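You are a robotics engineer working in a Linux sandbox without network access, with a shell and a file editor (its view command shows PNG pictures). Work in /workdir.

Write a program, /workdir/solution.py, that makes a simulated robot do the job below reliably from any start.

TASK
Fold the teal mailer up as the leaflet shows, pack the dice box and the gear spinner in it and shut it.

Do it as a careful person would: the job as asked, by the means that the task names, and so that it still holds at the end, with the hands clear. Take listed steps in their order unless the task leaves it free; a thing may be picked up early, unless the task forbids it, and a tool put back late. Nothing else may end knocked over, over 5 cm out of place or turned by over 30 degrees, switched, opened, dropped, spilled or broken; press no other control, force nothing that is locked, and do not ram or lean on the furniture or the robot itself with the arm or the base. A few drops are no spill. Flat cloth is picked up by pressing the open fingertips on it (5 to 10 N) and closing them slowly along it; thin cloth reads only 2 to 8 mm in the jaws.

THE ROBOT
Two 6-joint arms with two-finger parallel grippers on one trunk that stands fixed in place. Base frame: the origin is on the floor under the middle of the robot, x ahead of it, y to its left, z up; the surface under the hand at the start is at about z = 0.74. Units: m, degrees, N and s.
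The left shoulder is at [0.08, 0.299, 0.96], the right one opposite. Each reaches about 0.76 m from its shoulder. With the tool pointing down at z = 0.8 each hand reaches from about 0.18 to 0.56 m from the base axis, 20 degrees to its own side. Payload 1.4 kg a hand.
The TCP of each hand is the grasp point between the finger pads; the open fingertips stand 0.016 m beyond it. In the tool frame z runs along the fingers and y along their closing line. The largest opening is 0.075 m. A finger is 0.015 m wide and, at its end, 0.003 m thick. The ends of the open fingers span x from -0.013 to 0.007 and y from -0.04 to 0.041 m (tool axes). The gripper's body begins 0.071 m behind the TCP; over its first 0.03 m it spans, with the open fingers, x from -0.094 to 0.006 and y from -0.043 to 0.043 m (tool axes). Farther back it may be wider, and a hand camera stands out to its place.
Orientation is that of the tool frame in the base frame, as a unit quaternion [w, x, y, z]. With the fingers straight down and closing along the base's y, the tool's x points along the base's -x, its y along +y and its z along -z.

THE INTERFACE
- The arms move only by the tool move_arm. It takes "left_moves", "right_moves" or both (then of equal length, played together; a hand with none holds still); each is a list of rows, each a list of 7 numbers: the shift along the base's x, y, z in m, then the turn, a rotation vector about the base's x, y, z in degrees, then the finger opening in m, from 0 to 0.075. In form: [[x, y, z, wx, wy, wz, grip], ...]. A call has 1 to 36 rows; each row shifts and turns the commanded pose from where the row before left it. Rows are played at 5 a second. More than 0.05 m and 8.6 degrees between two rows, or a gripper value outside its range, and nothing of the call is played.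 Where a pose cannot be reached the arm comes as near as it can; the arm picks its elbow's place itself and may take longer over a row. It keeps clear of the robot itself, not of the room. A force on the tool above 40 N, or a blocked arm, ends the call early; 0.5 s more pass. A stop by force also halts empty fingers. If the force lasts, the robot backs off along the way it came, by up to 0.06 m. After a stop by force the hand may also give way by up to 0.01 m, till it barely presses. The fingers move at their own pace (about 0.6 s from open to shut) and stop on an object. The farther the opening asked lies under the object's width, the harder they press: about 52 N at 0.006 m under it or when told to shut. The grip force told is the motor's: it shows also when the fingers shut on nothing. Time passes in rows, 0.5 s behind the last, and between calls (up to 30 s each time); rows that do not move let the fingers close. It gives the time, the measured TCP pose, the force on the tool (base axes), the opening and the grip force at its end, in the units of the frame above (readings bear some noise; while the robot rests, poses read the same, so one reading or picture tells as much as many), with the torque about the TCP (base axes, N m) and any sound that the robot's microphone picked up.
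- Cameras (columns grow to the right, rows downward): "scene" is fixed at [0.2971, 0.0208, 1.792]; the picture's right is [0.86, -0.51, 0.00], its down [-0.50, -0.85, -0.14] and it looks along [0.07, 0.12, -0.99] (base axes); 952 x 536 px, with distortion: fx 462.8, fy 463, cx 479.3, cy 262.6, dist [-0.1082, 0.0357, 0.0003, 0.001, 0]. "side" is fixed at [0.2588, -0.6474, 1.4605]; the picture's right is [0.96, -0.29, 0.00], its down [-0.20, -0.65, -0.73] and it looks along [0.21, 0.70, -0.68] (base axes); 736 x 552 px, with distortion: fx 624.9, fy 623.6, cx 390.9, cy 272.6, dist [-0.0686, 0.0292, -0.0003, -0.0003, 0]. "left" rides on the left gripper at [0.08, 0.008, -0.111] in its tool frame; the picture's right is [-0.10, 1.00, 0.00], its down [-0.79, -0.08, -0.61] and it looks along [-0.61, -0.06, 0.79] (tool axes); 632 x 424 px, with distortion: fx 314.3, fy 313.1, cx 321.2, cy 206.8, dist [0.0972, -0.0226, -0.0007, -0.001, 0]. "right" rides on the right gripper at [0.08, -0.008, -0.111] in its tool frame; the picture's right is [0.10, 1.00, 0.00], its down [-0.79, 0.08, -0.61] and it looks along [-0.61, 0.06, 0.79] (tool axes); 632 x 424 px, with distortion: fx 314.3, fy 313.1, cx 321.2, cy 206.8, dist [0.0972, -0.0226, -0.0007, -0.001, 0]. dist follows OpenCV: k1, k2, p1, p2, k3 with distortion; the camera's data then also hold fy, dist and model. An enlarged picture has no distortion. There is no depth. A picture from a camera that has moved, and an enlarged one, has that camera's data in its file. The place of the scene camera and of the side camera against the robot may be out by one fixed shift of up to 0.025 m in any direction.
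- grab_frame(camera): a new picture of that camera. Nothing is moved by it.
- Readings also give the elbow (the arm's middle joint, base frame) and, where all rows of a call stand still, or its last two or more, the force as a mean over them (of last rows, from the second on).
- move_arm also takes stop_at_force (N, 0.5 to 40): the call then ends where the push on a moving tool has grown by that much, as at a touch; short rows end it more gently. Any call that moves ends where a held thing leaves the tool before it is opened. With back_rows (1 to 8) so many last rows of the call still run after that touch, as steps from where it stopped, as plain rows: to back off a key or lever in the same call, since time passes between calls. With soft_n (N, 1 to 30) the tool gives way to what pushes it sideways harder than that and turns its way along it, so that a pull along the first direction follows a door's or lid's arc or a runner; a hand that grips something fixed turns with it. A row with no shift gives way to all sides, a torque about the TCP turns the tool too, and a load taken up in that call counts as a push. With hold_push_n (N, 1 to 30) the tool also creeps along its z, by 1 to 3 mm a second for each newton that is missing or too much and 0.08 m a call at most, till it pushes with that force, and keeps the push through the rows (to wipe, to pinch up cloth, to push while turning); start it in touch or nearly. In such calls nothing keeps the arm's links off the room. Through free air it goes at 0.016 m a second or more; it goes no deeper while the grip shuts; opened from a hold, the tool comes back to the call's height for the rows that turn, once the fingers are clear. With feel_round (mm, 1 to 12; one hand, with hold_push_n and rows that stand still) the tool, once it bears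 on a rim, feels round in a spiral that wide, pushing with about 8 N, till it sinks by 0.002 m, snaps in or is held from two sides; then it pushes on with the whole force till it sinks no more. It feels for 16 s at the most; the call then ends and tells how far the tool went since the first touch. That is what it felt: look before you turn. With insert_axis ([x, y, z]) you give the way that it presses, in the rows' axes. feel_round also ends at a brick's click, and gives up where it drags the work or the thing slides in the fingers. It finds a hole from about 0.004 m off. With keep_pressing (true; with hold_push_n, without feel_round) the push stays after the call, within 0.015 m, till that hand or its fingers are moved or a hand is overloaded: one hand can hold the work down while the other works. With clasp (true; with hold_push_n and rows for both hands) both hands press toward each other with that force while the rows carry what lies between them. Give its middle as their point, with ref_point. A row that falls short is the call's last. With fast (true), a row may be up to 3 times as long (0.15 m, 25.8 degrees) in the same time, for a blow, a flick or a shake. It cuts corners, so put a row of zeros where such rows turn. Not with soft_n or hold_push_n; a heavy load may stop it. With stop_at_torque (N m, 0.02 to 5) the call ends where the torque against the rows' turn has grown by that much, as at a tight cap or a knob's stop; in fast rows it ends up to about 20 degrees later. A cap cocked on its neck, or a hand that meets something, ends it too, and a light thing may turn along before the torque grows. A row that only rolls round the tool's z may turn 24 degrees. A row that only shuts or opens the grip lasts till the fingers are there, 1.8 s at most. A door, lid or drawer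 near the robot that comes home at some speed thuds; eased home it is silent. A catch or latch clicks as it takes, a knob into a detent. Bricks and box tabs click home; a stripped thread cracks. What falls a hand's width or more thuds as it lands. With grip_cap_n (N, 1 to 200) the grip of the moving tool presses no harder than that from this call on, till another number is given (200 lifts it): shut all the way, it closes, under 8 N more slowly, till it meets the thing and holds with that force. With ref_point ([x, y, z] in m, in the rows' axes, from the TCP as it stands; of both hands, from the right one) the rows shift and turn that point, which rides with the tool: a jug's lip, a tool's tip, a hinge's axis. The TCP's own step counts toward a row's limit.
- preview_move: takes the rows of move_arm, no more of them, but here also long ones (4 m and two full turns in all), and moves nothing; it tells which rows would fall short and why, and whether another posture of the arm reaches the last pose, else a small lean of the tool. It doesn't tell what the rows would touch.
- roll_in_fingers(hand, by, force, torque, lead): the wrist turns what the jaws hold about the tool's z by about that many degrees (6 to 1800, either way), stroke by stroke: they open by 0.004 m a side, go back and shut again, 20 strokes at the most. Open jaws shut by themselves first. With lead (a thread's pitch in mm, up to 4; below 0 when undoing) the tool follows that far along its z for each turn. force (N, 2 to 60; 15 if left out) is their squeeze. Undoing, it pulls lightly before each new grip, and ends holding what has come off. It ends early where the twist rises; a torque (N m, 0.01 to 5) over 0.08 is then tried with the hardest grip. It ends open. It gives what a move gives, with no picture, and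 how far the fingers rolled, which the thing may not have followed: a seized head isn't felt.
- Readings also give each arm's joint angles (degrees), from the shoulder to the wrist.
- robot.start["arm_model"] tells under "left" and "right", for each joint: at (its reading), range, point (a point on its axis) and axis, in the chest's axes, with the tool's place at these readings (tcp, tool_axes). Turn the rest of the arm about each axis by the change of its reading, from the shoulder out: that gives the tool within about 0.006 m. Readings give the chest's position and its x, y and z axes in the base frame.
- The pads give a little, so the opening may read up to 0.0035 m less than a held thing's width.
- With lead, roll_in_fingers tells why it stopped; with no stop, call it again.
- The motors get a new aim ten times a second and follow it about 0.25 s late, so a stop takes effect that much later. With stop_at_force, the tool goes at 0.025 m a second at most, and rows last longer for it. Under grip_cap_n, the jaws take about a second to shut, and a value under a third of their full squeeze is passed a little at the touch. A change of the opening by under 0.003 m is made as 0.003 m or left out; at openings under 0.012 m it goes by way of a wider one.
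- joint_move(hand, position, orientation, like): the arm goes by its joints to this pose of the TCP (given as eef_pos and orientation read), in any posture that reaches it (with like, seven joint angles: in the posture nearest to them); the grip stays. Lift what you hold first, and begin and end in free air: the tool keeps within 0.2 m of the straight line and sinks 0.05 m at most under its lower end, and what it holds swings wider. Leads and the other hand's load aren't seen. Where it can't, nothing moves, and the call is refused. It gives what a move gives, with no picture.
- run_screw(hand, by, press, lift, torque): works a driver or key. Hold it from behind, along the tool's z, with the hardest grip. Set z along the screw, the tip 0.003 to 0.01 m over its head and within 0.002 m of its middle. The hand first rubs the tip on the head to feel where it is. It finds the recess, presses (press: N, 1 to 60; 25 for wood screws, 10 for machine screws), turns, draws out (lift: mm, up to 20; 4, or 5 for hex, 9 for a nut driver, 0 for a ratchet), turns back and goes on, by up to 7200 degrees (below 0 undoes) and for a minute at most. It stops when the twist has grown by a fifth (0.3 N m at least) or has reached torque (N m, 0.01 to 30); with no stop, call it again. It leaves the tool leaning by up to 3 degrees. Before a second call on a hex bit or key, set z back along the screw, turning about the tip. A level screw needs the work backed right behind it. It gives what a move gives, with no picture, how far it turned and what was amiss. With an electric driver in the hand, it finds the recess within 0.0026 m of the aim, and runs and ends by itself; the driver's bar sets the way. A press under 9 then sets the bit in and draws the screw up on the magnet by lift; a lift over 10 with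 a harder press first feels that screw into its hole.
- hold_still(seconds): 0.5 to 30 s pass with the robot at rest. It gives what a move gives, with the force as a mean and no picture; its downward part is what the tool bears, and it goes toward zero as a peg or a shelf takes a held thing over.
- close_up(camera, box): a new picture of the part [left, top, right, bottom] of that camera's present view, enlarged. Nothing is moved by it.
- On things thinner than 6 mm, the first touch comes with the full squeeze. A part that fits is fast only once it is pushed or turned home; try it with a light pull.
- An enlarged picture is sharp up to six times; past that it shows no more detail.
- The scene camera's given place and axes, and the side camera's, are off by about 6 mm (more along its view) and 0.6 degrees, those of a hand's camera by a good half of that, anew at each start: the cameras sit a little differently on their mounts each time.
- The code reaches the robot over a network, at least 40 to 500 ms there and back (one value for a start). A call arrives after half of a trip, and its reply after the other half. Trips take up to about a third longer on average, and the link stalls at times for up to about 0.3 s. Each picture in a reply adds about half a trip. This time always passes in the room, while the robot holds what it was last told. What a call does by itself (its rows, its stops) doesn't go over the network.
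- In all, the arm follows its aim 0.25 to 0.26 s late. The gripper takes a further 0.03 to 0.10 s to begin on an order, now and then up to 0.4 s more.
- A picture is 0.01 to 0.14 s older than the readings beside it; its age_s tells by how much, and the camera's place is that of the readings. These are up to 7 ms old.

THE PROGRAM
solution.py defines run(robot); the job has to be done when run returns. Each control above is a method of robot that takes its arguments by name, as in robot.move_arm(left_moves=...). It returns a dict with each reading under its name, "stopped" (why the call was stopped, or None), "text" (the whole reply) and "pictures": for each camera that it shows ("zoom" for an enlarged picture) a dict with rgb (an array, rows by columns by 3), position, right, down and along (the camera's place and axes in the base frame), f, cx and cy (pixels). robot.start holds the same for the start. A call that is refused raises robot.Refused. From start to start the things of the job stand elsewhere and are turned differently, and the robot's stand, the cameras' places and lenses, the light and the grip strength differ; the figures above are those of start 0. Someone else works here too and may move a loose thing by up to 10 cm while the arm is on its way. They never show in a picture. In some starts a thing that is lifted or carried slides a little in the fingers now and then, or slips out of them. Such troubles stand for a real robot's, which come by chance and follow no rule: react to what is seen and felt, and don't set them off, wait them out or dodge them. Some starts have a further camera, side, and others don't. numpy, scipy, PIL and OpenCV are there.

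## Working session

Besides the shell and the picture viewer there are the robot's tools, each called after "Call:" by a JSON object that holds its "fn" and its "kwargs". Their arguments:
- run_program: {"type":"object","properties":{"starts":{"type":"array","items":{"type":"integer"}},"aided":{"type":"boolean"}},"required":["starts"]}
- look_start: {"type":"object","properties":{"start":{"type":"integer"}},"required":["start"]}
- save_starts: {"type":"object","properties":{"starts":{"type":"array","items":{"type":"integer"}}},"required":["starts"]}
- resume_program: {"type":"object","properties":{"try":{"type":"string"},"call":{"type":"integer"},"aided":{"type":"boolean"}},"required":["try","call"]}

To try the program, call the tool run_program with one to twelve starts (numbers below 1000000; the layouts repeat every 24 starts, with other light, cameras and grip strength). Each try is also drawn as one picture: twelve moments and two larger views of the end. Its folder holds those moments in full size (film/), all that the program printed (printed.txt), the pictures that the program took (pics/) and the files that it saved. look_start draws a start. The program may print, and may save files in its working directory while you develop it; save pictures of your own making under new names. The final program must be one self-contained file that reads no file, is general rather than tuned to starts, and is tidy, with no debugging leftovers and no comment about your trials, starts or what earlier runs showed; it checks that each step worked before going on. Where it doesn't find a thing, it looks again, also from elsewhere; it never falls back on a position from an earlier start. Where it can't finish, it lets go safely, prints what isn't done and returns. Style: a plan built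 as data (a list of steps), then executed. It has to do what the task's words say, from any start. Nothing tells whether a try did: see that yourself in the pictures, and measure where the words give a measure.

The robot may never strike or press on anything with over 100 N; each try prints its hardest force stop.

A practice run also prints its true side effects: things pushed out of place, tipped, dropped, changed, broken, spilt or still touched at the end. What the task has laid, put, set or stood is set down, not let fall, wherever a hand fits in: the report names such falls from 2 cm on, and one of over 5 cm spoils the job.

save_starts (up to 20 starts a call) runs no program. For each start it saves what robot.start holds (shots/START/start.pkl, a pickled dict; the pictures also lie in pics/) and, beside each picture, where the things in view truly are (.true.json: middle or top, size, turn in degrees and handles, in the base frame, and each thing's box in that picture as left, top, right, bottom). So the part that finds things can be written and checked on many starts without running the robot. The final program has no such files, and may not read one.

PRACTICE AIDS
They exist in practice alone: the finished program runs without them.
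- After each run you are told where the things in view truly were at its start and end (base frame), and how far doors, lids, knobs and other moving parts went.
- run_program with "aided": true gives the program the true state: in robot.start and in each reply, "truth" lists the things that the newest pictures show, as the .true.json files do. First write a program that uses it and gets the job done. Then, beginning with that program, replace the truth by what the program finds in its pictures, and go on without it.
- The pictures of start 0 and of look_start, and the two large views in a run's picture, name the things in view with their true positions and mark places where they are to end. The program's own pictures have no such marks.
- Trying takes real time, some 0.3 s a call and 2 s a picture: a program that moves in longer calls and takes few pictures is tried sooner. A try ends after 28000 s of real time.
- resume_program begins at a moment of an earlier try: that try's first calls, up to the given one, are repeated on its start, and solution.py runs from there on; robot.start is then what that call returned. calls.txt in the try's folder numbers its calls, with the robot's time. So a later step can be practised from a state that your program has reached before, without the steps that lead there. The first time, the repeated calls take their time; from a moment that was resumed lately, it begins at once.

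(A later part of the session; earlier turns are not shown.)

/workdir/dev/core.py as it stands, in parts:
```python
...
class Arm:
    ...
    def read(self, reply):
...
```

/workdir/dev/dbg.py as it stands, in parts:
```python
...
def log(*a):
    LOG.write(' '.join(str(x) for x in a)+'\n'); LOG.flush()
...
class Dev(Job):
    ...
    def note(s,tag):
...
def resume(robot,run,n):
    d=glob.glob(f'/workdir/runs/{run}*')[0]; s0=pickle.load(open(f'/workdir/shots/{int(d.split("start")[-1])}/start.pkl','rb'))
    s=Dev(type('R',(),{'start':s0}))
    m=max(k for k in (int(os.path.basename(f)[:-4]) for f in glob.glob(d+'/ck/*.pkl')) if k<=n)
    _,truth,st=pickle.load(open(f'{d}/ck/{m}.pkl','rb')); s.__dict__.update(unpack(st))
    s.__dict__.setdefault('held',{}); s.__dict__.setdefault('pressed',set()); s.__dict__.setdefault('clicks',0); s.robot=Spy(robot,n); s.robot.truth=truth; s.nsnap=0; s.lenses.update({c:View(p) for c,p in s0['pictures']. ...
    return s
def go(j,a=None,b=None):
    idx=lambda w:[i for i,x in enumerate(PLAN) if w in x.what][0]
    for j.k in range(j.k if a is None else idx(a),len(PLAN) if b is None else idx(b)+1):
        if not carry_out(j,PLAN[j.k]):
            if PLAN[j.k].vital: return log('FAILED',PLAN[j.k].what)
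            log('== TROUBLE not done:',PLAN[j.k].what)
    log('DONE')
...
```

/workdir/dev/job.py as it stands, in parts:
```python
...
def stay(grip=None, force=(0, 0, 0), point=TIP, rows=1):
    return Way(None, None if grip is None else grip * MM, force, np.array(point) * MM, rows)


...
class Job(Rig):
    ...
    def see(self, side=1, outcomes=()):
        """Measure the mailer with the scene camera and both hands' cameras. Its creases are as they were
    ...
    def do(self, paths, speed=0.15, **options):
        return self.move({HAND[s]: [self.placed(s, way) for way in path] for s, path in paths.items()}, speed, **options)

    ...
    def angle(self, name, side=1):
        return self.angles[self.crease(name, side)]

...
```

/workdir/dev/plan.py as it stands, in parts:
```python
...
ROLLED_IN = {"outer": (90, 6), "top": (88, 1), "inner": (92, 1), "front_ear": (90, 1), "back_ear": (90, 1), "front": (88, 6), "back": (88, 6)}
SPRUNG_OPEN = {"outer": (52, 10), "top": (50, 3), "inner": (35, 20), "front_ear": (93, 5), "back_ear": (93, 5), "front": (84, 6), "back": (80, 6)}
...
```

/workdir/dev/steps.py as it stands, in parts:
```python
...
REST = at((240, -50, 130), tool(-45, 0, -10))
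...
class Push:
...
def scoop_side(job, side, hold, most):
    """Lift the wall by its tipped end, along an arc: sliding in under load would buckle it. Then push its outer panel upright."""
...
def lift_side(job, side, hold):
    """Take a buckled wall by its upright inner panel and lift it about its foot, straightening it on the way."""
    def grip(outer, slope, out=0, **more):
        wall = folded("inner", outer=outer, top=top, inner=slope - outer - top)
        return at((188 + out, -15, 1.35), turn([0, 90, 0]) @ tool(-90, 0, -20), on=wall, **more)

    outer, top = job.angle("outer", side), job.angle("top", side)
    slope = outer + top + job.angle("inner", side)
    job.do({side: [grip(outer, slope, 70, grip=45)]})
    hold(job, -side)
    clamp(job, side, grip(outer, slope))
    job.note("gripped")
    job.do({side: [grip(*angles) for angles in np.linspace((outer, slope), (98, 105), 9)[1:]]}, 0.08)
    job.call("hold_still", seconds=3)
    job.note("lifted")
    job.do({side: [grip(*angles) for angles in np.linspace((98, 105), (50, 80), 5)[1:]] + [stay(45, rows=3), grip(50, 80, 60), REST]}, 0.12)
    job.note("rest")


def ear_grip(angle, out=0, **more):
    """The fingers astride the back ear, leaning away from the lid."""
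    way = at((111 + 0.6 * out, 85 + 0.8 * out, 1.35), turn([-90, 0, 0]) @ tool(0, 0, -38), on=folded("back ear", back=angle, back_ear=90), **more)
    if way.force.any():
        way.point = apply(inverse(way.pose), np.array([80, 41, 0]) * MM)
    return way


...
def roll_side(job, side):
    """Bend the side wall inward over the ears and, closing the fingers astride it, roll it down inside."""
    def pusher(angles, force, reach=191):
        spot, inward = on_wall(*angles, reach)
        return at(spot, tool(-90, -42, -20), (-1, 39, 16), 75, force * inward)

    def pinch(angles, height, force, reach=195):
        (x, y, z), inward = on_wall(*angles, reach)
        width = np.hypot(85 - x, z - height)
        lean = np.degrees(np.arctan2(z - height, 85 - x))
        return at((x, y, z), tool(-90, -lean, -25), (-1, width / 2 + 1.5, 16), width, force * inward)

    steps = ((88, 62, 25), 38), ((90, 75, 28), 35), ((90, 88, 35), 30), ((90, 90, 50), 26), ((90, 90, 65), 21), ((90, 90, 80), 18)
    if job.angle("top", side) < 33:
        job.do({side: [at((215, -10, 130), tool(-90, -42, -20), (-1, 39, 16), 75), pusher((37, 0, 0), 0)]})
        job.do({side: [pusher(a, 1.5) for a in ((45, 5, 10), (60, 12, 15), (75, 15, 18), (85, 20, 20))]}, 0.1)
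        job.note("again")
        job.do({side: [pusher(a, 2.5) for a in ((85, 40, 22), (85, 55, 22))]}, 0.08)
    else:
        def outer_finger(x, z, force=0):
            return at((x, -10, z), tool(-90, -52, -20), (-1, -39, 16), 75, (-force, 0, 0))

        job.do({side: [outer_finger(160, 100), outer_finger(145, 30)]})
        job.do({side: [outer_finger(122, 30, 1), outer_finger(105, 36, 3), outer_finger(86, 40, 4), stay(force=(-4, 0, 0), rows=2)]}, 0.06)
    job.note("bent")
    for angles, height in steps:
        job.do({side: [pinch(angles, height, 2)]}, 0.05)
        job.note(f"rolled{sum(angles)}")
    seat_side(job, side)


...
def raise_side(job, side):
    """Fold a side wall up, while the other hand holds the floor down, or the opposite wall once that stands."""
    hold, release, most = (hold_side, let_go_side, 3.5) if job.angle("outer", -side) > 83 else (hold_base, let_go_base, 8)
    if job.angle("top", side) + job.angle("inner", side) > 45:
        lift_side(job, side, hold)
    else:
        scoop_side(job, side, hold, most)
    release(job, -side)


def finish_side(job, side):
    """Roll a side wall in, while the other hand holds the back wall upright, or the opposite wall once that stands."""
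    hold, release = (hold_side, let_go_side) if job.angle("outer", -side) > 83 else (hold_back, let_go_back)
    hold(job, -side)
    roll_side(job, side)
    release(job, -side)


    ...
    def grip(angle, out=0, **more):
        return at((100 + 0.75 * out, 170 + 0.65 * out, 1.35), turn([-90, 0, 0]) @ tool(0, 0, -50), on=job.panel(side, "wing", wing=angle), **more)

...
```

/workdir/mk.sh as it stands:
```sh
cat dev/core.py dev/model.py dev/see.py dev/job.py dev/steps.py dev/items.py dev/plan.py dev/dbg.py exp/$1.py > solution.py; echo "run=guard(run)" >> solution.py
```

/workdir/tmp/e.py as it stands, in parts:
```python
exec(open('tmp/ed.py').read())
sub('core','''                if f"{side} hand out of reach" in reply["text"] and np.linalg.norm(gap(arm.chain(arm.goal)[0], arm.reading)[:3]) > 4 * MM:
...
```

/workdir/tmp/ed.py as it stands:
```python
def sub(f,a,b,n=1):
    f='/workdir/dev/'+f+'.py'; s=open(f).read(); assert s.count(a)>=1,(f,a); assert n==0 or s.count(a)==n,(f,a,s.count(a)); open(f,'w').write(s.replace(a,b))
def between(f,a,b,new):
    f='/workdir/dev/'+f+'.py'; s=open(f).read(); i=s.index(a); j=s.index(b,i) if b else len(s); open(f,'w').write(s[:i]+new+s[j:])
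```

```bash
cd /workdir && grep -v '^$' runs/076_start53/log.txt | grep -v rolled | cut -c1-200
```

```text
[317] 537s SEE 419,-13,-90 lfe=88 ro=5(+13) rt=6(+8) ri=53(-22)
[317] == fold the right wall up
[322] 560s table at -1.9: lfe=87 rt=6 | d1,0,0 R(192,-27,24) F(0,0,4) w75
[323] 562s under [202.6 -23.2  -0.5]:  | d1,0,0 R(174,-23,26) F(0,1,-1) w75
[324] 564s up: ro=7 | d1,0,0 R(88,-19,137) F(1,0,0) w75
[325] 566s in: ri=113 ro=-0 rt=8 | d1,0,0 R(85,-14,73) F(-1,-5,7) w74
74>85 f2.0 r61; 101>104 f1.0 r62; 
[328] 572s stop: ro=4 ri=56 | d1,0,0 R(41,0,88) F(1,-2,0) w75
[329] 577s rest:  | d1,0,0
[334] 582s SEE 419,-13,-90 rt=7(+7) ri=56(-7)
[334] == fold the right wall up
[338] 606s gripped:  | d0,0,0 R(166,-15,41) F(1,1,1) w2
[340] 613s lifted: ri=16 rt=3 ro=88 | d1,-1,0 R(73,-15,106) F(3,-1,0) w2
[341] 617s rest: ri=34 ro=47 | d1,-1,0
[346] 623s SEE 419,-13,-90 ro=47 rt=4(+10) ri=35(-9)
[346] == push the front wall upright
70>88 f2.0 r51; 100>89 f1.0 r47; 100>89 f2.7 r47; 100>92 f4.0 r47; 100>92 f4.0 r47; 
[356] 657s front shut: rt=4 | d1,2,1
[360] 659s SEE 421,-13,-89 front=86 rt=4(+10) ri=35(-9)
[360] == roll the right wall in
[363] 670s back held: lbe=88 back=86 front=86 | d1,1,1[(1, 0)] L(76,24,36) F(1,1,11) w2
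[365] 676s again: ri=60 rt=9 ro=73 | d1,1,1[(1, 0)] R(94,-15,74) F(2,0,0) w75
[366] 677s bent: rt=14 ri=86 ro=76 | d1,1,1[(1, 0)] R(78,-16,48) F(1,2,0) w75
[373] 687s shut: ri=121 rt=59 | d2,1,2[(1, 0)] R(82,-10,23) F(3,-4,2) w8
[374] 690s slid: ri=119 rt=61 | d2,1,2 R(81,-12,18) F(1,0,16) w9 [[443.0, -29.0], [-471.0, 17.0]]
[375] 694s slid:  | d2,1,2 R(80,-14,9) F(-1,2,14) w9 [[443.0, -29.0], [-471.0, 17.0]]
[376] 698s side: lbe=89 rt=34 | d1,-1,1[(1, 0)]
[381] 703s SEE 422,-13,-89 back=87(-14) rfe=89(-3) rbe=89 ro=52 rt=34(-26) ri=73(+26)
[381] == roll the right wall in
[384] 730s back held:  | d1,0,0[(1, 0)] L(75,26,38) F(1,2,11) w2
[386] 735s again: ri=73 ro=54 | d1,0,0[(1, 0)] R(94,-15,75) F(0,0,1) w74
[387] 736s bent: lbe=93 ro=40 back=87 | d-12,3,-1[(1, 0)] R(84,-22,39) F(-1,0,2) w74 L(83,28,37) F(0,2,10) w2
[394] 745s shut: rfe=124 lbe=90 ro=66 rt=13 rbe=138 | d-10,7,2[(1, 1)] R(69,-13,35) F(5,-7,8) w58
[396] 750s shut: rfe=119 ro=68 rbe=92 front=88 back=91 | d-10,7,2[(1, 0)] R(70,-10,34) F(1,-5,8) w58 L(85,26,35) F(-1,1,10) w2
[398] 754s shut: rfe=128 lbe=90 ro=66 back=92 | d-10,8,2[(1, 1)]
[400] 758s shut: rbe=105 front=89 | d-10,8,3[(1, 1)]
[401] == TROUBLE the right wall does not roll in
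   !! 402 move_arm  left hand out of reach, approached as far as the arm can: row 1 (row 1: the arm would meet the other arm; short by 0.015 m and 3.0 degrees)
   !! 403 move_arm  left hand out of reach, approached as far as the arm can: row 1 (row 1: the arm would meet the other arm; short by 0.024 m and 0.0 degrees)
   !! 405 move_arm  right hand out of reach, approached as far as the arm can: row 2 (row 2: the arm would meet the other arm; short by 0.009 m and 0.0 degrees)
[411] 769s SEE 426,12,-89 front=82(-4) back=72 rfe=96 rbe=92 ro=51(-3) rt=23(+26) ri=73(-23)
[411] == push the front wall upright
69>87 f2.0 r51; 100>88 f1.0 r47; 100>88 f2.8 r47; 100>94 f4.0 r48; 100>95 f4.0 r48; 
[421] 803s front shut: rt=23 ri=73 ro=51 lfe=84 rfe=96 lbe=88 rbe=92 | d0,3,3
[425] 805s SEE 430,13,-86 front=86 ro=51(-3) rt=23(+25) ri=73(-23)
[425] == roll the right wall in
[428] 815s back held: back=86 front=86 lid=-5 | d1,0,0[(1, 0)] L(77,23,39) F(0,1,10) w2
[430] 821s bent: lbe=96 ro=90 | d-7,-9,-6[(1, 1)] R(55,-13,76) F(1,-1,-2) w75
[437] 832s shut: rt=-11 ri=127 rfe=121 lo=1 | d-4,0,0[(2, 1)] R(66,10,55) F(9,-5,12) w32
[439] 836s shut: rt=-5 ri=125 ro=88 rfe=116 back=87 | d-6,2,1[(1, 0)]
[441] 840s shut: rt=-0 ri=146 ro=90 rbe=90 rfe=90 | d-7,2,1 R(70,13,58) F(3,-6,13) w8 L(82,22,38) F(0,0,11) w2
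[442] 843s slid: rt=39 ri=129 | d-7,2,1 R(70,14,43) F(2,-1,21) w11 [[474.0, -63.0], [-436.0, 28.0]]
[443] 847s slid: ri=123 rt=54 rw=12 | d-7,2,1 R(70,12,24) F(-1,3,17) w11 [[474.0, -63.0], [-436.0, 28.0]]
   !! 444 move_arm stopped in row 13 (right hand): the arm was blocked; the commanded pose is now the measured one stopped in row 13 (right hand): the arm was blocked; the commanded pose is now the me
[445] == TROUBLE stopped in row 13 (right hand): the arm was blocked; the commanded pose is now the measured one
CRASH Trouble('the mailer cannot be made out') [('run', 1988), ('go', 1971), ('carry_out', 1856), ('see', 1928), ('see', 815)]
```

```bash
cd /workdir && cat > tmp/roll.py <<'E'
import glob,re,sys
for f in sorted(glob.glob('runs/0[67]*/log.txt'))+sorted(glob.glob('runs/0[89]*/log.txt')):
    if int(f[5:8])<int(sys.argv[1]): continue
    A={}; out=[]; 
    for l in open(f):
        for k,v in re.findall(r'\b([rl][tio])=(-?\d+)',l.split('|')[0]): A[k]=int(v)
        m=re.search(r's (again|bent|shut|slid|side|pressed):',l)
        if 'wall' in l and '==' in l and ('roll' in l or 'tab' in l): s='r' if 'right' in l else 'l'; out.append('|'+s); on=1
        elif '==' in l: on=0
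        if 'click' in l: out.append('C')
        if m and out and on and m[1] in('bent','shut','slid'): out.append(f"{m[1][:2]}{A.get(s+'t')}/{A.get(s+'i')}")
    if out: print(f[5:-8],' '.join(out))
E
python3 tmp/roll.py 64
```

```text
064_start13 |r be43/38 sh74/106 C sl81/100 |r |l be38/30 sh70/110 C sl81/99 |l
064_start15 |r be31/41 sh68/112 sl68/112 |r be40/65 sh30/87 sh26/92 sh24/95 sh22/97 |r |r be11/69 sh-2/120 sh59/120 sl61/119 |r be26/73
064_start16 |r be29/45 sh75/105 C sl81/100 |r |l be30/38 sh73/107 C sl82/99 |l
064_start17 |r be43/36 sh56/123 sl54/123 |r be32/72 sh17/95 sh14/97 sh13/98 sh13/100 |r |r be5/72 sh56/123 sl53/123 |r be24/73 sh56/123 sl53/122
064_start18 |r be31/42 sh75/106 C sl80/100 |r |l be41/29 sh70/110 C sl81/99 |l
068_start14 |r be49/29 sh73/107 C sl82/98 |r |l be37/34 sh70/110 C sl82/99 |l
068_start15 |r be34/36 sh73/107 C sl82/98 |r |r |l be27/44 sh71/109 C sl80/100 |l |l |l |l
068_start17 |r be41/29 sh71/109 sl71/109 |r |r |r |r |l be42/24 sh72/108 sl72/108 |l C |l |l |l
068_start20 |r be40/37 sh73/107 C sl82/99 |r |l be40/28 sh70/110 sl70/110 |l |l |l |l
069_start19 |r be41/38 sh76/104 C sl82/99 |r |l be32/35 sh72/108 C sl81/100 |l
069_start21 |r be29/44 sh75/105 C sl80/100 |r |l be43/27 sh71/109 C sl83/98 |l
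071_start13 |r be41/40 sh75/105 C sl81/100 |r |l be42/29 sh70/110 C sl81/99 |l
071_start17 |r be54/27 sh76/105 C sl81/99 |r |l be41/30 sh72/108 sl72/108 sl72/108 sl73/107 |l C
071_start20 |r be32/41 sh75/105 C sl81/99 |r |l be42/31 sh72/108 C sl81/99 |l
071_start22 |r be29/45 sh76/104 C sl80/100 |r |l be38/22 sh78/93 sh65/115 C sl81/99 |l
071_start23 |r be43/38 sh72/108 C sl81/100 |r |l be37/36 sh70/110 sl72/109 sl72/109 sl73/107 |l C
074_start53 |r be18/143 sh6/88 sh6/88 sh6/88 sh6/88 |r |r be10/100 sh7/86 sh7/86 sh7/86 sh7/86 |r |r be10/88 sh8/88 sh8/88 sh8/88 sh8/88 |r |r be10/89 sh8/88 sh8/88 sh8/88 sh8/88 |r
074_start91 |r be27/48 sh75/105 C sl81/99
075_start53 |r be27/48 sh77/103 C sl80/100 |r |l be41/29 sh71/109 C sl81/100 |l
076_start53 |r be14/86 sh59/121 sl61/119 sl61/119 |r be34/73 sh13/105 sh13/105 sh13/105 sh13/105 |r |r be23/73 sh-11/127 sh-5/125 sh0/146 sl39/129 sl54/123
```

```bash
cd /workdir && cat > tmp/roll2.py <<'E'
import glob,re,sys
for f in sorted(glob.glob('runs/0[6789]*/log.txt')):
    if int(f[5:8])<int(sys.argv[1]) or '074_start53' in f: continue
    A={}; out=[]; on=0
    for l in open(f):
        for k,v in re.findall(r'\b([rl][tio])=(-?\d+)',l.split('|')[0]): A[k]=int(v)
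        m=re.search(r's (again|bent|rolled\d+|shut):',l)
        if 'wall' in l and '==' in l and ('roll' in l): s='r' if 'right' in l else 'l'; out.append('\n    '+s); on=1
        elif '==' in l: on=0
        if m and out and on: out.append(f"{A.get(s+'t')}/{A.get(s+'i')}"+(f"({A.get(s+'o')})" if A.get(s+'o')<87 else ''))
    if out: print(f[5:-8],' '.join(out))
E
python3 tmp/roll2.py 69
```

```text
069_start19 
    r 10/28 41/38 56/38 70/38 92/37 96/46 96/59 87/78 76/104 
    l 6/19 32/35 58/36 77/36 98/36 98/48 98/60 87/78 72/108
069_start21 
    r 7/25 29/44 46/48 61/48 84/50 96/52 96/62 85/81 75/105 
    l 9/18 43/27 67/26 87/24 98/33 98/47 98/62 86/80 71/109
071_start13 
    r 9/27 41/40 57/40 71/41 92/40 95/47 95/60 86/80 75/105 
    l 8/19 42/29 68/29 85/27 98/33 98/49 98/61 85/81 70/110
071_start17 
    r 12/23 54/27 71/25 85/25 98/29 98/44 98/58 70/107 76/105 
    l 9/20 41/30 65/28 83/28 91/38 98/46 98/59 86/79 72/108
071_start20 
    r 8/25 32/41 51/42 66/42 91/41 95/49 95/60 85/82 75/105 
    l 9/21 42/31 64/30 86/28 98/33 98/48 98/61 85/81 72/108
071_start22 
    r 7/26 29/45 44/48 62/49 83/49 94/52 94/62 84/83 76/104 
    l -1/-3(74) 38/22 69/18 92/21(86) 98/41 98/58 97/64 96/66 78/93 65/115
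071_start23 
    r 10/28 43/38 64/38 76/37 94/38 95/49 95/62 86/79 72/108 
    l 7/22 37/36 62/32 81/32 98/35 98/50 98/61 88/77 70/110
074_start91 
    r 11/23 27/48 38/57 50/61 66/66 81/68 86/72 84/83 75/105
075_start53 
    r 7/26 27/48 40/55 53/56 70/59 84/62 92/66 86/80 77/103 
    l 9/20(49) 41/29(49) 65/29(49) 85/28(49) 99/33 99/47 99/60 88/77 71/109
076_start53 
    r 9/60(73) 14/86(76) 16/95(79) 16/101(85) 17/114(85) 17/128 19/137 34/130 59/121 
    r 34/73(54) 34/73(40) 14/95(48) 15/103(50) 15/105(57) 14/105(62) 14/105(62) 14/105(62) 13/105(66) 13/105(68) 13/105(66) 13/105(66) 
    r 
    r 23/73 32/82(69) 32/85(74) 24/93(78) -5/120(84) -14/129(85) -18/132(85) -11/127(85) -5/125 0/146
```

```bash
cd /workdir && cat > tmp/e1.py <<'E'
exec(open('tmp/ed.py').read())
sub('steps','''if job.angle("top", side) < 33:''','''if job.angle("top", side) + job.angle("inner", side) < 70:''')
sub('steps','''    if job.angle("top", side) + job.angle("inner", side) > 45:
''','''    if sum(job.angle(name, side) for name in ("outer", "top", "inner")) > 50:
''')
sub('steps','np.linspace((outer, slope), (98, 105), 9)','np.linspace((outer, slope), (96, 72), 9)')
sub('steps','np.linspace((98, 105), (50, 80), 5)[1:]] + [stay(45, rows=3), grip(50, 80, 60), REST]','np.linspace((96, 72), (52, 62), 5)[1:]] + [stay(45, rows=3), grip(52, 62, 60), REST]')
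sub('steps','''    """Bend the side wall inward over the ears and, closing the fingers astride it, roll it down inside."""
    def pusher(angles, force, reach=191):''','''    """Bend the side wall inward over the ears and, closing the fingers astride it, roll it down inside.
    The finger strokes toward the wall's end as it pushes, which makes the top crease fold ahead of the inner one."""
    def pusher(angles, reach, force):''')
sub('steps','def pinch(angles, height, force, reach=195):','def pinch(angles, reach, height, force):')
between('steps','    steps = ((88, 62, 25), 38)','    if job.angle("top", side) + job','''    steps = (((88, 62, 25), 192, 38), ((90, 75, 28), 195, 35), ((90, 88, 35), 197, 30),
             ((90, 90, 50), 198, 26), ((90, 90, 65), 197, 21), ((90, 90, 80), 195, 18))
''')
sub('steps','pusher((37, 0, 0), 0)]})','pusher((37, 0, 0), 191, 0)]})')
sub('steps','[pusher(a, 1.5) for a in ((45, 5, 10), (60, 12, 15), (75, 15, 18), (85, 20, 20))]','[pusher(*way, 1.5) for way in (((45, 3, 8), 177), ((60, 8, 15), 174), ((75, 12, 18), 176), ((85, 18, 20), 179))]')
sub('steps','[pusher(a, 2.5) for a in ((85, 40, 22), (85, 55, 22))]','[pusher((85, 40, 22), 184, 2.5), pusher((85, 55, 22), 188, 2.5)]')
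sub('steps','''    for angles, height in steps:
        job.do({side: [pinch(angles, height, 2)]}, 0.05)
        job.note(f"rolled{sum(angles)}")''','''    for step in steps:
        job.do({side: [pinch(*step, 2)]}, 0.05)
        job.note(f"rolled{sum(step[0])}")''')
E
python3 tmp/e1.py && cat > exp/g2.py <<'E'
def run(robot):
    j=resume(robot,'076_start53',360); go(j,'roll the right wall',"roll the right wall") if 0 else (finish_side(j,1), j.see(1,[ROLLED_IN,SPRUNG_OPEN]))
E
sh mk.sh g2
```

```text
(no output)
```

Call:
{"fn": "resume_program", "kwargs": {"try": "076_start53", "call": 360, "aided": true}}

```text
start 53: the program ran to its end; ended at 706 s after 22 calls; force stops 0; side effects: none; picture: runs/077_start53/film.png
truly, at the start (base frame, m): teal mailer middle [0.438, 0.014, 0.741], turned -119.0 degrees; dice box middle [0.403, -0.302, 0.749], turned -179.0 degrees; teal mailer inside top [0.442, 0.012, 0.743], turned -119.0 degrees; gear spinner middle [0.409, 0.218, 0.748], turned -177.0 degrees; teal mailer right inner wall middle [0.351, -0.145, 0.741], turned to -0.0 degrees (shut 90.0, open 0.0); teal mailer right wall top middle [0.367, -0.116, 0.741], turned to -0.0 degrees (shut 90.0, open 0.0); teal mailer right outer wall middle [0.383, -0.086, 0.741], turned to -0.0 degrees (shut 90.0, open 0.0); teal mailer right back ear middle [0.459, -0.115, 0.741], turned to 0.0 degrees (shut 90.0, open 0.0); teal mailer right front ear middle [0.318, -0.037, 0.741], turned to -0.0 degrees (shut 90.0, open 0.0); teal mailer right lid wing middle [0.535, -0.147, 0.741], turned to 0.0 degrees (shut 90.0, open 0.0); teal mailer back wall middle [0.51, -0.026, 0.741], turned to -0.0 degrees (shut 90.0, open 0.0); teal mailer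 front wall middle [0.366, 0.053, 0.741], turned to 0.0 degrees (shut 90.0, open 0.0); teal mailer lid middle [0.58, -0.065, 0.741], turned to -0.0 degrees (shut 90.0, open 0.0); teal mailer tuck flap middle [0.648, -0.102, 0.741], turned to -0.0 degrees (shut 90.0, open 0.0); teal mailer left back ear middle [0.558, 0.065, 0.741], turned to 0.0 degrees (shut 90.0, open 0.0); teal mailer left outer wall middle [0.493, 0.114, 0.741], turned to -0.0 degrees (shut 90.0, open 0.0)
truly, at the end (base frame, m): teal mailer middle [0.432, -0.009, 0.741], turned -88.0 degrees; dice box middle [0.431, -0.454, 0.749], turned -179.0 degrees; teal mailer inside top [0.436, -0.009, 0.743], turned -88.0 degrees; gear spinner middle [0.424, 0.461, 0.748], turned -163.0 degrees; teal mailer right wall top middle [0.436, -0.13, 0.793], turned to 34.8 degrees (shut 90.0, open 0.0); teal mailer right inner wall middle [0.435, -0.103, 0.806], turned to 73.2 degrees (shut 90.0, open 0.0); teal mailer right lid wing middle [0.521, -0.1, 0.847], turned to 6.6 degrees (shut 90.0, open 0.0); teal mailer left lid wing middle [0.518, 0.088, 0.846], turned to 0.0 degrees (shut 90.0, open 0.0); teal mailer right front ear middle [0.404, -0.09, 0.772], turned to 88.8 degrees (shut 90.0, open 0.0); teal mailer left inner wall middle [0.427, 0.172, 0.743], turned to -0.0 degrees (shut 90.0, open 0.0); teal mailer right outer wall middle [0.436, -0.111, 0.766], turned to 51.7 degrees (shut 90.0, open 0.0); teal mailer left front ear middle [0.399, 0.071, 0.772], turned to 86.4 degrees (shut 90.0, open 0.0); teal mailer left wall top middle [0.428, 0.139, 0.742], turned to 0.0 degrees (shut 90.0, open 0.0); teal mailer tuck flap middle [0.549, -0.005, 0.917], turned to 0.1 degrees (shut 90.0, open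 0.0); teal mailer right back ear middle [0.474, -0.088, 0.776], turned to 89.0 degrees (shut 90.0, open 0.0); teal mailer left back ear middle [0.469, 0.072, 0.776], turned to 89.3 degrees (shut 90.0, open 0.0)
truly, parts that move: teal mailer right inner wall turns from 90 (shut) to 0 (open) degrees: -0 at the start, -0 to 136.7 on the way, 73.2 at the end; teal mailer right wall top turns from 90 (shut) to 0 (open) degrees: -0 at the start, -0 to 61.6 on the way, 34.8 at the end; teal mailer right outer wall turns from 90 (shut) to 0 (open) degrees: -0 at the start, -0 to 90.4 on the way, 51.7 at the end; teal mailer right back ear turns from 90 (shut) to 0 (open) degrees: 0 at the start, 0 to 91.9 on the way, 89 at the end; teal mailer right front ear turns from 90 (shut) to 0 (open) degrees: -0 at the start, -0 to 95.9 on the way, 88.8 at the end; teal mailer right lid wing turns from 90 (shut) to 0 (open) degrees: 0 at the start, 0 to 6.6 on the way, 6.6 at the end; teal mailer back wall turns from 90 (shut) to 0 (open) degrees: -0 at the start, -0 to 86.9 on the way, 86.9 at the end; teal mailer front wall turns from 90 (shut) to 0 (open) degrees: 0 at the start, 0 to 92.7 on the way, 85.7 at the end
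```

```bash
cd /workdir && grep -v '^$' runs/077_start53/log.txt | cut -c1-170
```

```text
[363] 669s back held: lbe=88 back=86 front=86 | d2,1,1[(1, 0)] L(77,24,38) F(1,1,12) w2
[365] 675s again: rt=8 ri=53 ro=80 | d1,0,1[(1, 0)] R(102,-15,65) F(2,-2,0) w75
[366] 676s bent: rt=12 ro=86 ri=75 | d1,0,1[(1, 0)] R(81,-13,50) F(1,-1,2) w75
[367] 677s rolled175: rt=15 ri=88 ro=88 | d1,0,1[(1, 0)] R(68,-16,47) F(-1,3,-1) w57
[368] 678s rolled193: ri=97 rt=16 ro=90 | d1,0,1[(1, 0)] R(64,-12,43) F(2,-2,1) w57
[369] 680s rolled213: ri=115 rt=18 ro=88 | d1,0,1[(1, 0)] R(68,-11,34) F(1,-1,2) w49
[370] 680s rolled230: rfe=89 ri=128 rbe=89 | d1,1,1[(1, 0)] R(72,-10,28) F(1,-1,2) w40
[371] 682s rolled245: ri=137 ro=90 lbe=87 | d2,2,2 R(75,-10,23) F(-1,1,1) w29
[372] 683s rolled260: ri=131 rt=34 | d2,2,2[(1, 0)] R(78,-10,21) F(-4,1,2) w18
[373] 686s shut: ri=120 rt=59 | d2,2,2[(1, 0)] R(82,-10,23) F(2,-4,2) w8
[374] 690s slid: ri=119 rt=61 | d2,2,2 R(81,-12,17) F(0,-1,14) w9 [[443.0, -29.0], [-471.0, 16.0]]
[375] 693s slid:  | d2,2,2 R(81,-13,11) F(0,1,16) w9 [[443.0, -29.0], [-471.0, 16.0]]
[376] 696s slid:  | d2,1,2 R(80,-15,5) F(-1,4,15) w9 [[443.0, -28.0], [-471.0, 15.0]]
[377] 700s side: lbe=89 rt=35 | d0,-1,0[(1, 0)]
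[382] 706s SEE 421,-13,-89 back=87(-14) rfe=89 rbe=89 ro=52 rt=35(-27) ri=73(+27)
```

```bash
cd /workdir && cat > tmp/e1.py <<'E'
exec(open('tmp/ed.py').read())
sub('steps','The finger strokes toward the wall\'s end as it pushes, which makes the top crease fold ahead of the inner one.','The finger first pushes close to the two creases, which makes the top one give way ahead of the inner one.')
sub('steps','[pusher(*way, 1.5) for way in (((45, 3, 8), 177), ((60, 8, 15), 174), ((75, 12, 18), 176), ((85, 18, 20), 179))]','[pusher(*way) for way in (((46, 3, 8), 172, 1), ((60, 6, 15), 166, 1.5), ((75, 10, 18), 165, 1.5), ((87, 15, 20), 165, 2))]')
sub('steps','[pusher((85, 40, 22), 184, 2.5), pusher((85, 55, 22), 188, 2.5)]}, 0.08)','[pusher((88, 40, 22), 165, 4), pusher((88, 65, 22), 166, 4.5)]}, 0.04)')
sub('steps','''    steps = (((88, 62, 25), 192, 38), ((90, 75, 28), 195, 35), ((90, 88, 35), 197, 30),
             ((90, 90, 50), 198, 26), ((90, 90, 65), 197, 21), ((90, 90, 80), 195, 18))
''','''    steps = ((88, 62, 25), 38), ((90, 75, 28), 35), ((90, 88, 35), 30), ((90, 90, 50), 26), ((90, 90, 65), 21), ((90, 90, 80), 18)
''')
sub('steps','def pinch(angles, reach, height, force):','def pinch(angles, height, force, reach=195):')
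E
python3 tmp/e1.py; sh mk.sh g2
```

```text
(no output)
```

Call:
{"fn": "resume_program", "kwargs": {"try": "076_start53", "call": 360, "aided": true}}

```text
start 53: the program ran to its end; ended at 703 s after 21 calls; force stops 0; side effects: none; picture: runs/078_start53/film.png
truly, at the start (base frame, m): teal mailer middle [0.438, 0.014, 0.741], turned -119.0 degrees; dice box middle [0.403, -0.302, 0.749], turned -179.0 degrees; teal mailer inside top [0.442, 0.012, 0.743], turned -119.0 degrees; gear spinner middle [0.409, 0.218, 0.748], turned -177.0 degrees; teal mailer right inner wall middle [0.351, -0.145, 0.741], turned to -0.0 degrees (shut 90.0, open 0.0); teal mailer right wall top middle [0.367, -0.116, 0.741], turned to -0.0 degrees (shut 90.0, open 0.0); teal mailer right outer wall middle [0.383, -0.086, 0.741], turned to -0.0 degrees (shut 90.0, open 0.0); teal mailer right back ear middle [0.459, -0.115, 0.741], turned to 0.0 degrees (shut 90.0, open 0.0); teal mailer right front ear middle [0.318, -0.037, 0.741], turned to -0.0 degrees (shut 90.0, open 0.0); teal mailer right lid wing middle [0.535, -0.147, 0.741], turned to 0.0 degrees (shut 90.0, open 0.0); teal mailer back wall middle [0.51, -0.026, 0.741], turned to -0.0 degrees (shut 90.0, open 0.0); teal mailer front wall middle [0.366, 0.053, 0.741], turned to 0.0 degrees (shut 90.0, open 0.0); teal mailer lid middle [0.58, -0.065, 0.741], turned to -0.0 degrees (shut 90.0, open 0.0); teal mailer tuck flap middle [0.648, -0.102, 0.741], turned to -0.0 degrees (shut 90.0, open 0.0); teal mailer left back ear middle [0.558, 0.065, 0.741], turned to 0.0 degrees (shut 90.0, open 0.0); teal mailer left outer wall middle [0.493, 0.114, 0.741], turned to -0.0 degrees (shut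 90.0, open 0.0)
truly, at the end (base frame, m): teal mailer middle [0.433, -0.009, 0.741], turned -88.0 degrees; dice box middle [0.431, -0.454, 0.749], turned -179.0 degrees; teal mailer inside top [0.437, -0.009, 0.743], turned -88.0 degrees; gear spinner middle [0.424, 0.461, 0.748], turned -163.0 degrees; teal mailer right wall top middle [0.437, -0.13, 0.793], turned to 34.1 degrees (shut 90.0, open 0.0); teal mailer right inner wall middle [0.436, -0.103, 0.807], turned to 72.6 degrees (shut 90.0, open 0.0); teal mailer right lid wing middle [0.522, -0.1, 0.847], turned to 6.6 degrees (shut 90.0, open 0.0); teal mailer left lid wing middle [0.518, 0.088, 0.846], turned to 0.0 degrees (shut 90.0, open 0.0); teal mailer right front ear middle [0.404, -0.09, 0.772], turned to 88.5 degrees (shut 90.0, open 0.0); teal mailer left inner wall middle [0.427, 0.172, 0.743], turned to -0.0 degrees (shut 90.0, open 0.0); teal mailer right outer wall middle [0.436, -0.111, 0.766], turned to 51.7 degrees (shut 90.0, open 0.0); teal mailer left front ear middle [0.399, 0.071, 0.772], turned to 86.4 degrees (shut 90.0, open 0.0); teal mailer left wall top middle [0.428, 0.139, 0.742], turned to 0.0 degrees (shut 90.0, open 0.0); teal mailer tuck flap middle [0.549, -0.005, 0.917], turned to 0.1 degrees (shut 90.0, open 0.0); teal mailer right back ear middle [0.474, -0.088, 0.776], turned to 88.9 degrees (shut 90.0, open 0.0); teal mailer left back ear middle [0.469, 0.073, 0.776], turned to 89.0 degrees (shut 90.0, open 0.0)
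truly, parts that move: teal mailer right inner wall turns from 90 (shut) to 0 (open) degrees: -0 at the start, -0 to 136.8 on the way, 72.6 at the end; teal mailer right wall top turns from 90 (shut) to 0 (open) degrees: -0 at the start, -0 to 61.1 on the way, 34.1 at the end; teal mailer right outer wall turns from 90 (shut) to 0 (open) degrees: -0 at the start, -0 to 90.4 on the way, 51.7 at the end; teal mailer right back ear turns from 90 (shut) to 0 (open) degrees: 0 at the start, 0 to 91.9 on the way, 88.9 at the end; teal mailer right front ear turns from 90 (shut) to 0 (open) degrees: -0 at the start, -0 to 95.9 on the way, 88.5 at the end; teal mailer right lid wing turns from 90 (shut) to 0 (open) degrees: 0 at the start, 0 to 6.6 on the way, 6.6 at the end; teal mailer back wall turns from 90 (shut) to 0 (open) degrees: -0 at the start, -0 to 86.8 on the way, 86.8 at the end; teal mailer front wall turns from 90 (shut) to 0 (open) degrees: 0 at the start, 0 to 85.8 on the way, 85.7 at the end
```

```bash
cd /workdir && grep -v '^$' runs/078_start53/log.txt | cut -c1-170
```

```text
[363] 669s back held: lbe=88 back=86 front=86 | d2,1,1[(1, 0)] L(77,24,38) F(1,1,12) w2
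[365] 674s again: rt=10 ro=84 ri=57 | d1,1,1[(1, 0)] R(106,-16,52) F(1,0,1) w75
[366] 676s bent: rt=17 ro=90 ri=98 | d1,0,1 R(97,-16,37) F(1,0,4) w75
[367] 677s rolled175: rt=14 ri=87 ro=88 | d1,0,1[(1, 0)] R(65,-14,48) F(0,0,0) w59
[368] 679s rolled193: ri=99 rt=16 | d1,1,1[(1, 0)] R(63,-12,42) F(1,0,0) w55
[369] 680s rolled213: ri=114 rt=18 ro=90 | d1,1,1[(1, 0)] R(69,-12,34) F(1,-4,1) w47
[370] 681s rolled230: rfe=89 ri=127 ro=88 rbe=89 | d1,1,1[(1, 0)] R(73,-11,28) F(1,-2,2) w38
[371] 682s rolled245: ri=137 ro=90 | d2,2,2 R(75,-10,24) F(0,-1,2) w28
[372] 683s rolled260: ri=130 lbe=87 rt=34 | d2,2,2 R(78,-9,23) F(-3,1,2) w18
[373] 686s shut: ri=120 rt=59 | d2,2,2[(1, 0)] R(82,-10,23) F(3,-4,2) w8
[374] 689s slid: ri=119 rt=61 | d2,1,2 R(80,-12,18) F(1,-1,15) w9 [[443.0, -28.0], [-471.0, 15.0]]
[375] 692s slid:  | d2,1,2 R(79,-13,9) F(0,1,15) w9 [[443.0, -28.0], [-471.0, 15.0]]
[376] 696s side: lbe=89 rt=34 | d1,0,0[(1, 0)]
[381] 702s SEE 422,-13,-89 back=87(-15) rfe=88 rbe=89 ro=52 rt=34(-25) ri=73(+28)
```

```bash
cd /workdir && cat > tmp/e1.py <<'E'
exec(open('tmp/ed.py').read())
between('steps','def lift_side(','def ear_grip(','')
between('steps','def raise_side(','def finish_side(','''def raise_side(job, side):
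    """Fold a side wall up, while the other hand holds the floor down, or the opposite wall once that stands."""
    hold, release, most = (hold_side, let_go_side, 3.5) if job.angle("outer", -side) > 83 else (hold_base, let_go_base, 8)
    scoop_side(job, side, hold, most)
    release(job, -side)


''')
E
python3 tmp/e1.py; cat > exp/g2.py <<'E'
def run(robot):
    j=resume(robot,'075_start53',337); go(j,'roll the right wall',"roll the left wall")
E
sh mk.sh g2
```

```text
(no output)
```

Call:
{"fn": "resume_program", "kwargs": {"try": "075_start53", "call": 337, "aided": true}}

```text
start 53: the program ran to its end; ended at 916 s after 131 calls; force stops 0; side effects: none; picture: runs/079_start53/film.png
truly, at the start (base frame, m): teal mailer middle [0.438, 0.014, 0.741], turned -119.0 degrees; dice box middle [0.403, -0.302, 0.749], turned -179.0 degrees; teal mailer inside top [0.442, 0.012, 0.743], turned -119.0 degrees; gear spinner middle [0.409, 0.218, 0.748], turned -177.0 degrees; teal mailer right inner wall middle [0.351, -0.145, 0.741], turned to -0.0 degrees (shut 90.0, open 0.0); teal mailer right wall top middle [0.367, -0.116, 0.741], turned to -0.0 degrees (shut 90.0, open 0.0); teal mailer right outer wall middle [0.383, -0.086, 0.741], turned to -0.0 degrees (shut 90.0, open 0.0); teal mailer right back ear middle [0.459, -0.115, 0.741], turned to 0.0 degrees (shut 90.0, open 0.0); teal mailer right front ear middle [0.318, -0.037, 0.741], turned to -0.0 degrees (shut 90.0, open 0.0); teal mailer right lid wing middle [0.535, -0.147, 0.741], turned to 0.0 degrees (shut 90.0, open 0.0); teal mailer back wall middle [0.51, -0.026, 0.741], turned to -0.0 degrees (shut 90.0, open 0.0); teal mailer front wall middle [0.366,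 0.053, 0.741], turned to 0.0 degrees (shut 90.0, open 0.0); teal mailer lid middle [0.58, -0.065, 0.741], turned to -0.0 degrees (shut 90.0, open 0.0); teal mailer tuck flap middle [0.648, -0.102, 0.741], turned to -0.0 degrees (shut 90.0, open 0.0); teal mailer left back ear middle [0.558, 0.065, 0.741], turned to 0.0 degrees (shut 90.0, open 0.0); teal mailer left outer wall middle [0.493, 0.114, 0.741], turned to -0.0 degrees (shut 90.0, open 0.0)
truly, at the end (base frame, m): teal mailer middle [0.433, 0.008, 0.741], turned -87.0 degrees; dice box middle [0.431, -0.454, 0.749], turned -179.0 degrees; teal mailer inside top [0.437, 0.008, 0.743], turned -87.0 degrees; gear spinner middle [0.424, 0.461, 0.748], turned -163.0 degrees; teal mailer left lid wing middle [0.486, 0.106, 0.852], turned to -1.4 degrees (shut 90.0, open 0.0); teal mailer right lid wing middle [0.496, -0.083, 0.852], turned to 1.4 degrees (shut 90.0, open 0.0); teal mailer left wall top middle [0.428, 0.088, 0.803], turned to 80.8 degrees (shut 90.0, open 0.0); teal mailer tuck flap middle [0.5, 0.012, 0.928], turned to 0.1 degrees (shut 90.0, open 0.0); teal mailer right wall top middle [0.438, -0.072, 0.802], turned to 92.6 degrees (shut 90.0, open 0.0); teal mailer left front ear middle [0.399, 0.086, 0.771], turned to 89.4 degrees (shut 90.0, open 0.0); teal mailer left outer wall middle [0.428, 0.091, 0.772], turned to 89.6 degrees (shut 90.0, open 0.0); teal mailer left inner wall middle [0.429, 0.084, 0.774], turned to 98.4 degrees (shut 90.0, open 0.0); teal mailer right front ear middle [0.409, -0.074, 0.771], turned to 89.4 degrees (shut 90.0, open 0.0); teal mailer right outer wall middle [0.438, -0.075, 0.772], turned to 89.5 degrees (shut 90.0, open 0.0); teal mailer left back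 ear middle [0.458, 0.09, 0.771], turned to 89.4 degrees (shut 90.0, open 0.0); teal mailer right inner wall middle [0.438, -0.068, 0.773], turned to 86.8 degrees (shut 90.0, open 0.0)
truly, parts that move: teal mailer right inner wall turns from 90 (shut) to 0 (open) degrees: -0 at the start, -0 to 109.4 on the way, 86.8 at the end; teal mailer right wall top turns from 90 (shut) to 0 (open) degrees: -0 at the start, -0.3 to 95 on the way, 92.6 at the end; teal mailer right outer wall turns from 90 (shut) to 0 (open) degrees: -0 at the start, -0 to 102.7 on the way, 89.5 at the end; teal mailer right back ear turns from 90 (shut) to 0 (open) degrees: 0 at the start, 0 to 141.1 on the way, 89.4 at the end; teal mailer right front ear turns from 90 (shut) to 0 (open) degrees: -0 at the start, -0 to 141.5 on the way, 89.4 at the end; teal mailer right lid wing turns from 90 (shut) to 0 (open) degrees: 0 at the start, -5.8 to 6.6 on the way, 1.4 at the end; teal mailer back wall turns from 90 (shut) to 0 (open) degrees: -0 at the start, -0 to 89.1 on the way, 89.1 at the end; teal mailer front wall turns from 90 (shut) to 0 (open) degrees: 0 at the start, 0 to 92.7 on the way, 89.1 at the end
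580 s: roll the right wall in
  broken off: the right wall does not roll in
661 s: draw the mailer to where both hands reach it
695 s: roll the right wall in
736 s: press the right wall's tab into its slot
765 s: tip the left wall up
796 s: tip the left wall up
820 s: fold the left wall up
863 s: roll the left wall in
```

```bash
cd /workdir && grep -v '^$' runs/079_start53/log.txt | grep -E "again|bent|rolled|shut|slid|click|SEE|!!" | cut -c1-130
```

```text
[342] 595s again: lbe=91 rt=3 ro=90 | d-1,-3,-1[(1, 0)] R(108,-16,52) F(0,0,0) w75
[343] 596s bent: lbe=95 rt=7 rfe=105 rbe=108 | d-7,-9,-6 R(103,-20,40) F(7,-2,9) w75
[344] 598s rolled175: lbe=103 rt=9 ro=92 rbe=121 rfe=106 | d-29,-8,-10 R(78,-12,52) F(8,-2,6) w58 L(90,28,39) F(-2,3,9) w2
[345] 599s rolled193: rt=15 rbe=141 rfe=118 | d-30,-8,-10 R(76,-8,56) F(9,-6,13) w55
[346] 600s rolled213: rbe=140 | d-30,-8,-10 R(74,-7,61) F(9,-8,19) w47
[347] 601s rolled230: rbe=136 rfe=115 | d-30,-8,-10 R(70,-6,64) F(7,-9,24) w38
[348] 602s rolled245: rt=12 rbe=131 rfe=111 | d-30,-8,-10
[349] 604s rolled260: rt=10 ri=18 rbe=126 rfe=107 | d-29,-7,-10 R(64,-6,64) F(4,-10,26) w17
[350] 606s shut: ro=87 rt=4 rbe=92 rfe=96 rw=-5 | d-29,-7,-9 R(81,-9,22) F(2,-3,1) w0
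[352] 610s shut: ri=19 | d-29,-7,-9[(1, 0)]
[354] 614s shut: back=87 | d-29,-7,-9[(1, 0)] R(80,-11,20) F(2,-2,0) w0
[356] 618s shut:  | d-29,-7,-9
   !! 358 move_arm  left hand out of reach, approached as far as the arm can: row 1 (row 1: the arm would meet the other arm; shor
   !! 359 move_arm  left hand out of reach, approached as far as the arm can: row 1 (row 1: the arm would meet the other arm; shor
[373] 661s SEE 408,72,-99 back=71 lfe=74 rw=1 ro=65(-8) rt=3(+3)
[381] 695s SEE 417,1,-90 back=66 ro=57 rt=3(+4)
[386] 711s again: rt=7 ro=90 ri=20 rw=1 | d0,0,1[(1, 0)] R(107,-11,56) F(1,-2,2) w75
[387] 712s bent: rt=39 ri=36 rbe=96 | d0,0,1 R(96,-11,45) F(1,-1,6) w75
[388] 714s rolled175: rt=62 ri=31 rbe=94 | d0,0,1[(1, 0)] R(66,-11,50) F(1,1,0) w59
[389] 715s rolled193: rt=73 ri=34 rbe=93 | d0,0,1[(1, 0)] R(62,-10,44) F(1,-2,1) w55
[390] 716s rolled213: rt=91 ri=37 | d0,0,1 R(67,-9,35) F(1,-2,2) w47
[391] 718s rolled230: rfe=89 ri=48 rt=94 ro=88 rbe=89 | d0,0,1 R(71,-8,31) F(0,-1,3) w38
[392] 719s rolled245: ri=63 | d0,1,1 R(75,-9,25) F(0,0,3) w28
[393] 720s rolled260: ri=80 rt=86 | d0,1,2
[394] 723s shut: ri=109 ro=90 rt=71 back=87 | d2,0,1[(1, 0)] R(82,-9,25) F(3,-2,2) w8
   !! 395 move_arm  heard: click
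[395] 726s slid: ri=99 rt=81 front=88 | d2,0,1 R(81,-10,20) F(-1,0,16) w9 [[458.0, -15.0], [-457.0, 13.0]]
[401] 736s SEE 421,-1,-88 front=88 back=88 lbe=87 rfe=90 ro=90 rt=80(+8) ri=99(-7)
[408] 765s SEE 421,-2,-88 rt=95(-7) ri=84(+8)
[417] 796s SEE 421,2,-87 li=6 rt=95(-7) ri=84(+8)
[426] 820s SEE 421,6,-88 li=13 rt=95(-7) ri=84(+8)
[448] 863s SEE 422,3,-88 lfe=90 lbe=90 lo=50 lt=1(+4) rt=94(-5) ri=86(+6)
[453] 890s again: lt=7 li=20 | d0,-2,0[(1, 0)] L(108,-11,55) F(-2,-2,2) w74
[454] 892s bent: lt=58 li=31 | d0,-2,0 L(95,-11,41) F(-1,0,4) w75
[455] 893s rolled175: lt=72 li=24 | d0,-2,0 L(65,-14,47) F(0,0,0) w59
[456] 895s rolled193: lt=84 li=28 | d0,-2,0 L(64,-13,41) F(0,0,1) w55
[457] 896s rolled213: lt=98 li=34 lo=88 | d0,-2,0 L(67,-13,34) F(-1,-3,2) w47
[458] 897s rolled230: li=47 | d0,-2,0 L(69,-12,29) F(-1,-2,4) w38
[459] 898s rolled245: li=58 | d0,-2,0 L(72,-12,24) F(2,0,3) w28
[460] 900s rolled260: li=82 lt=85 | d0,-2,0 L(75,-11,24) F(2,-1,3) w19
[461] 903s shut: li=109 lo=90 lt=71 | d0,-1,0[(1, 0)] L(79,-10,24) F(-2,-2,2) w8
   !! 462 move_arm  heard: click
[462] 906s slid: li=99 lt=81 front=89 | d0,-1,0 L(76,-9,19) F(0,-1,15) w9 [[461.0, -28.0], [-453.0, 17.0]]
[468] 916s SEE 423,4,-88 lo=90 lt=81(+7) li=98(-6) rt=93(-4) ri=87(+5)
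```

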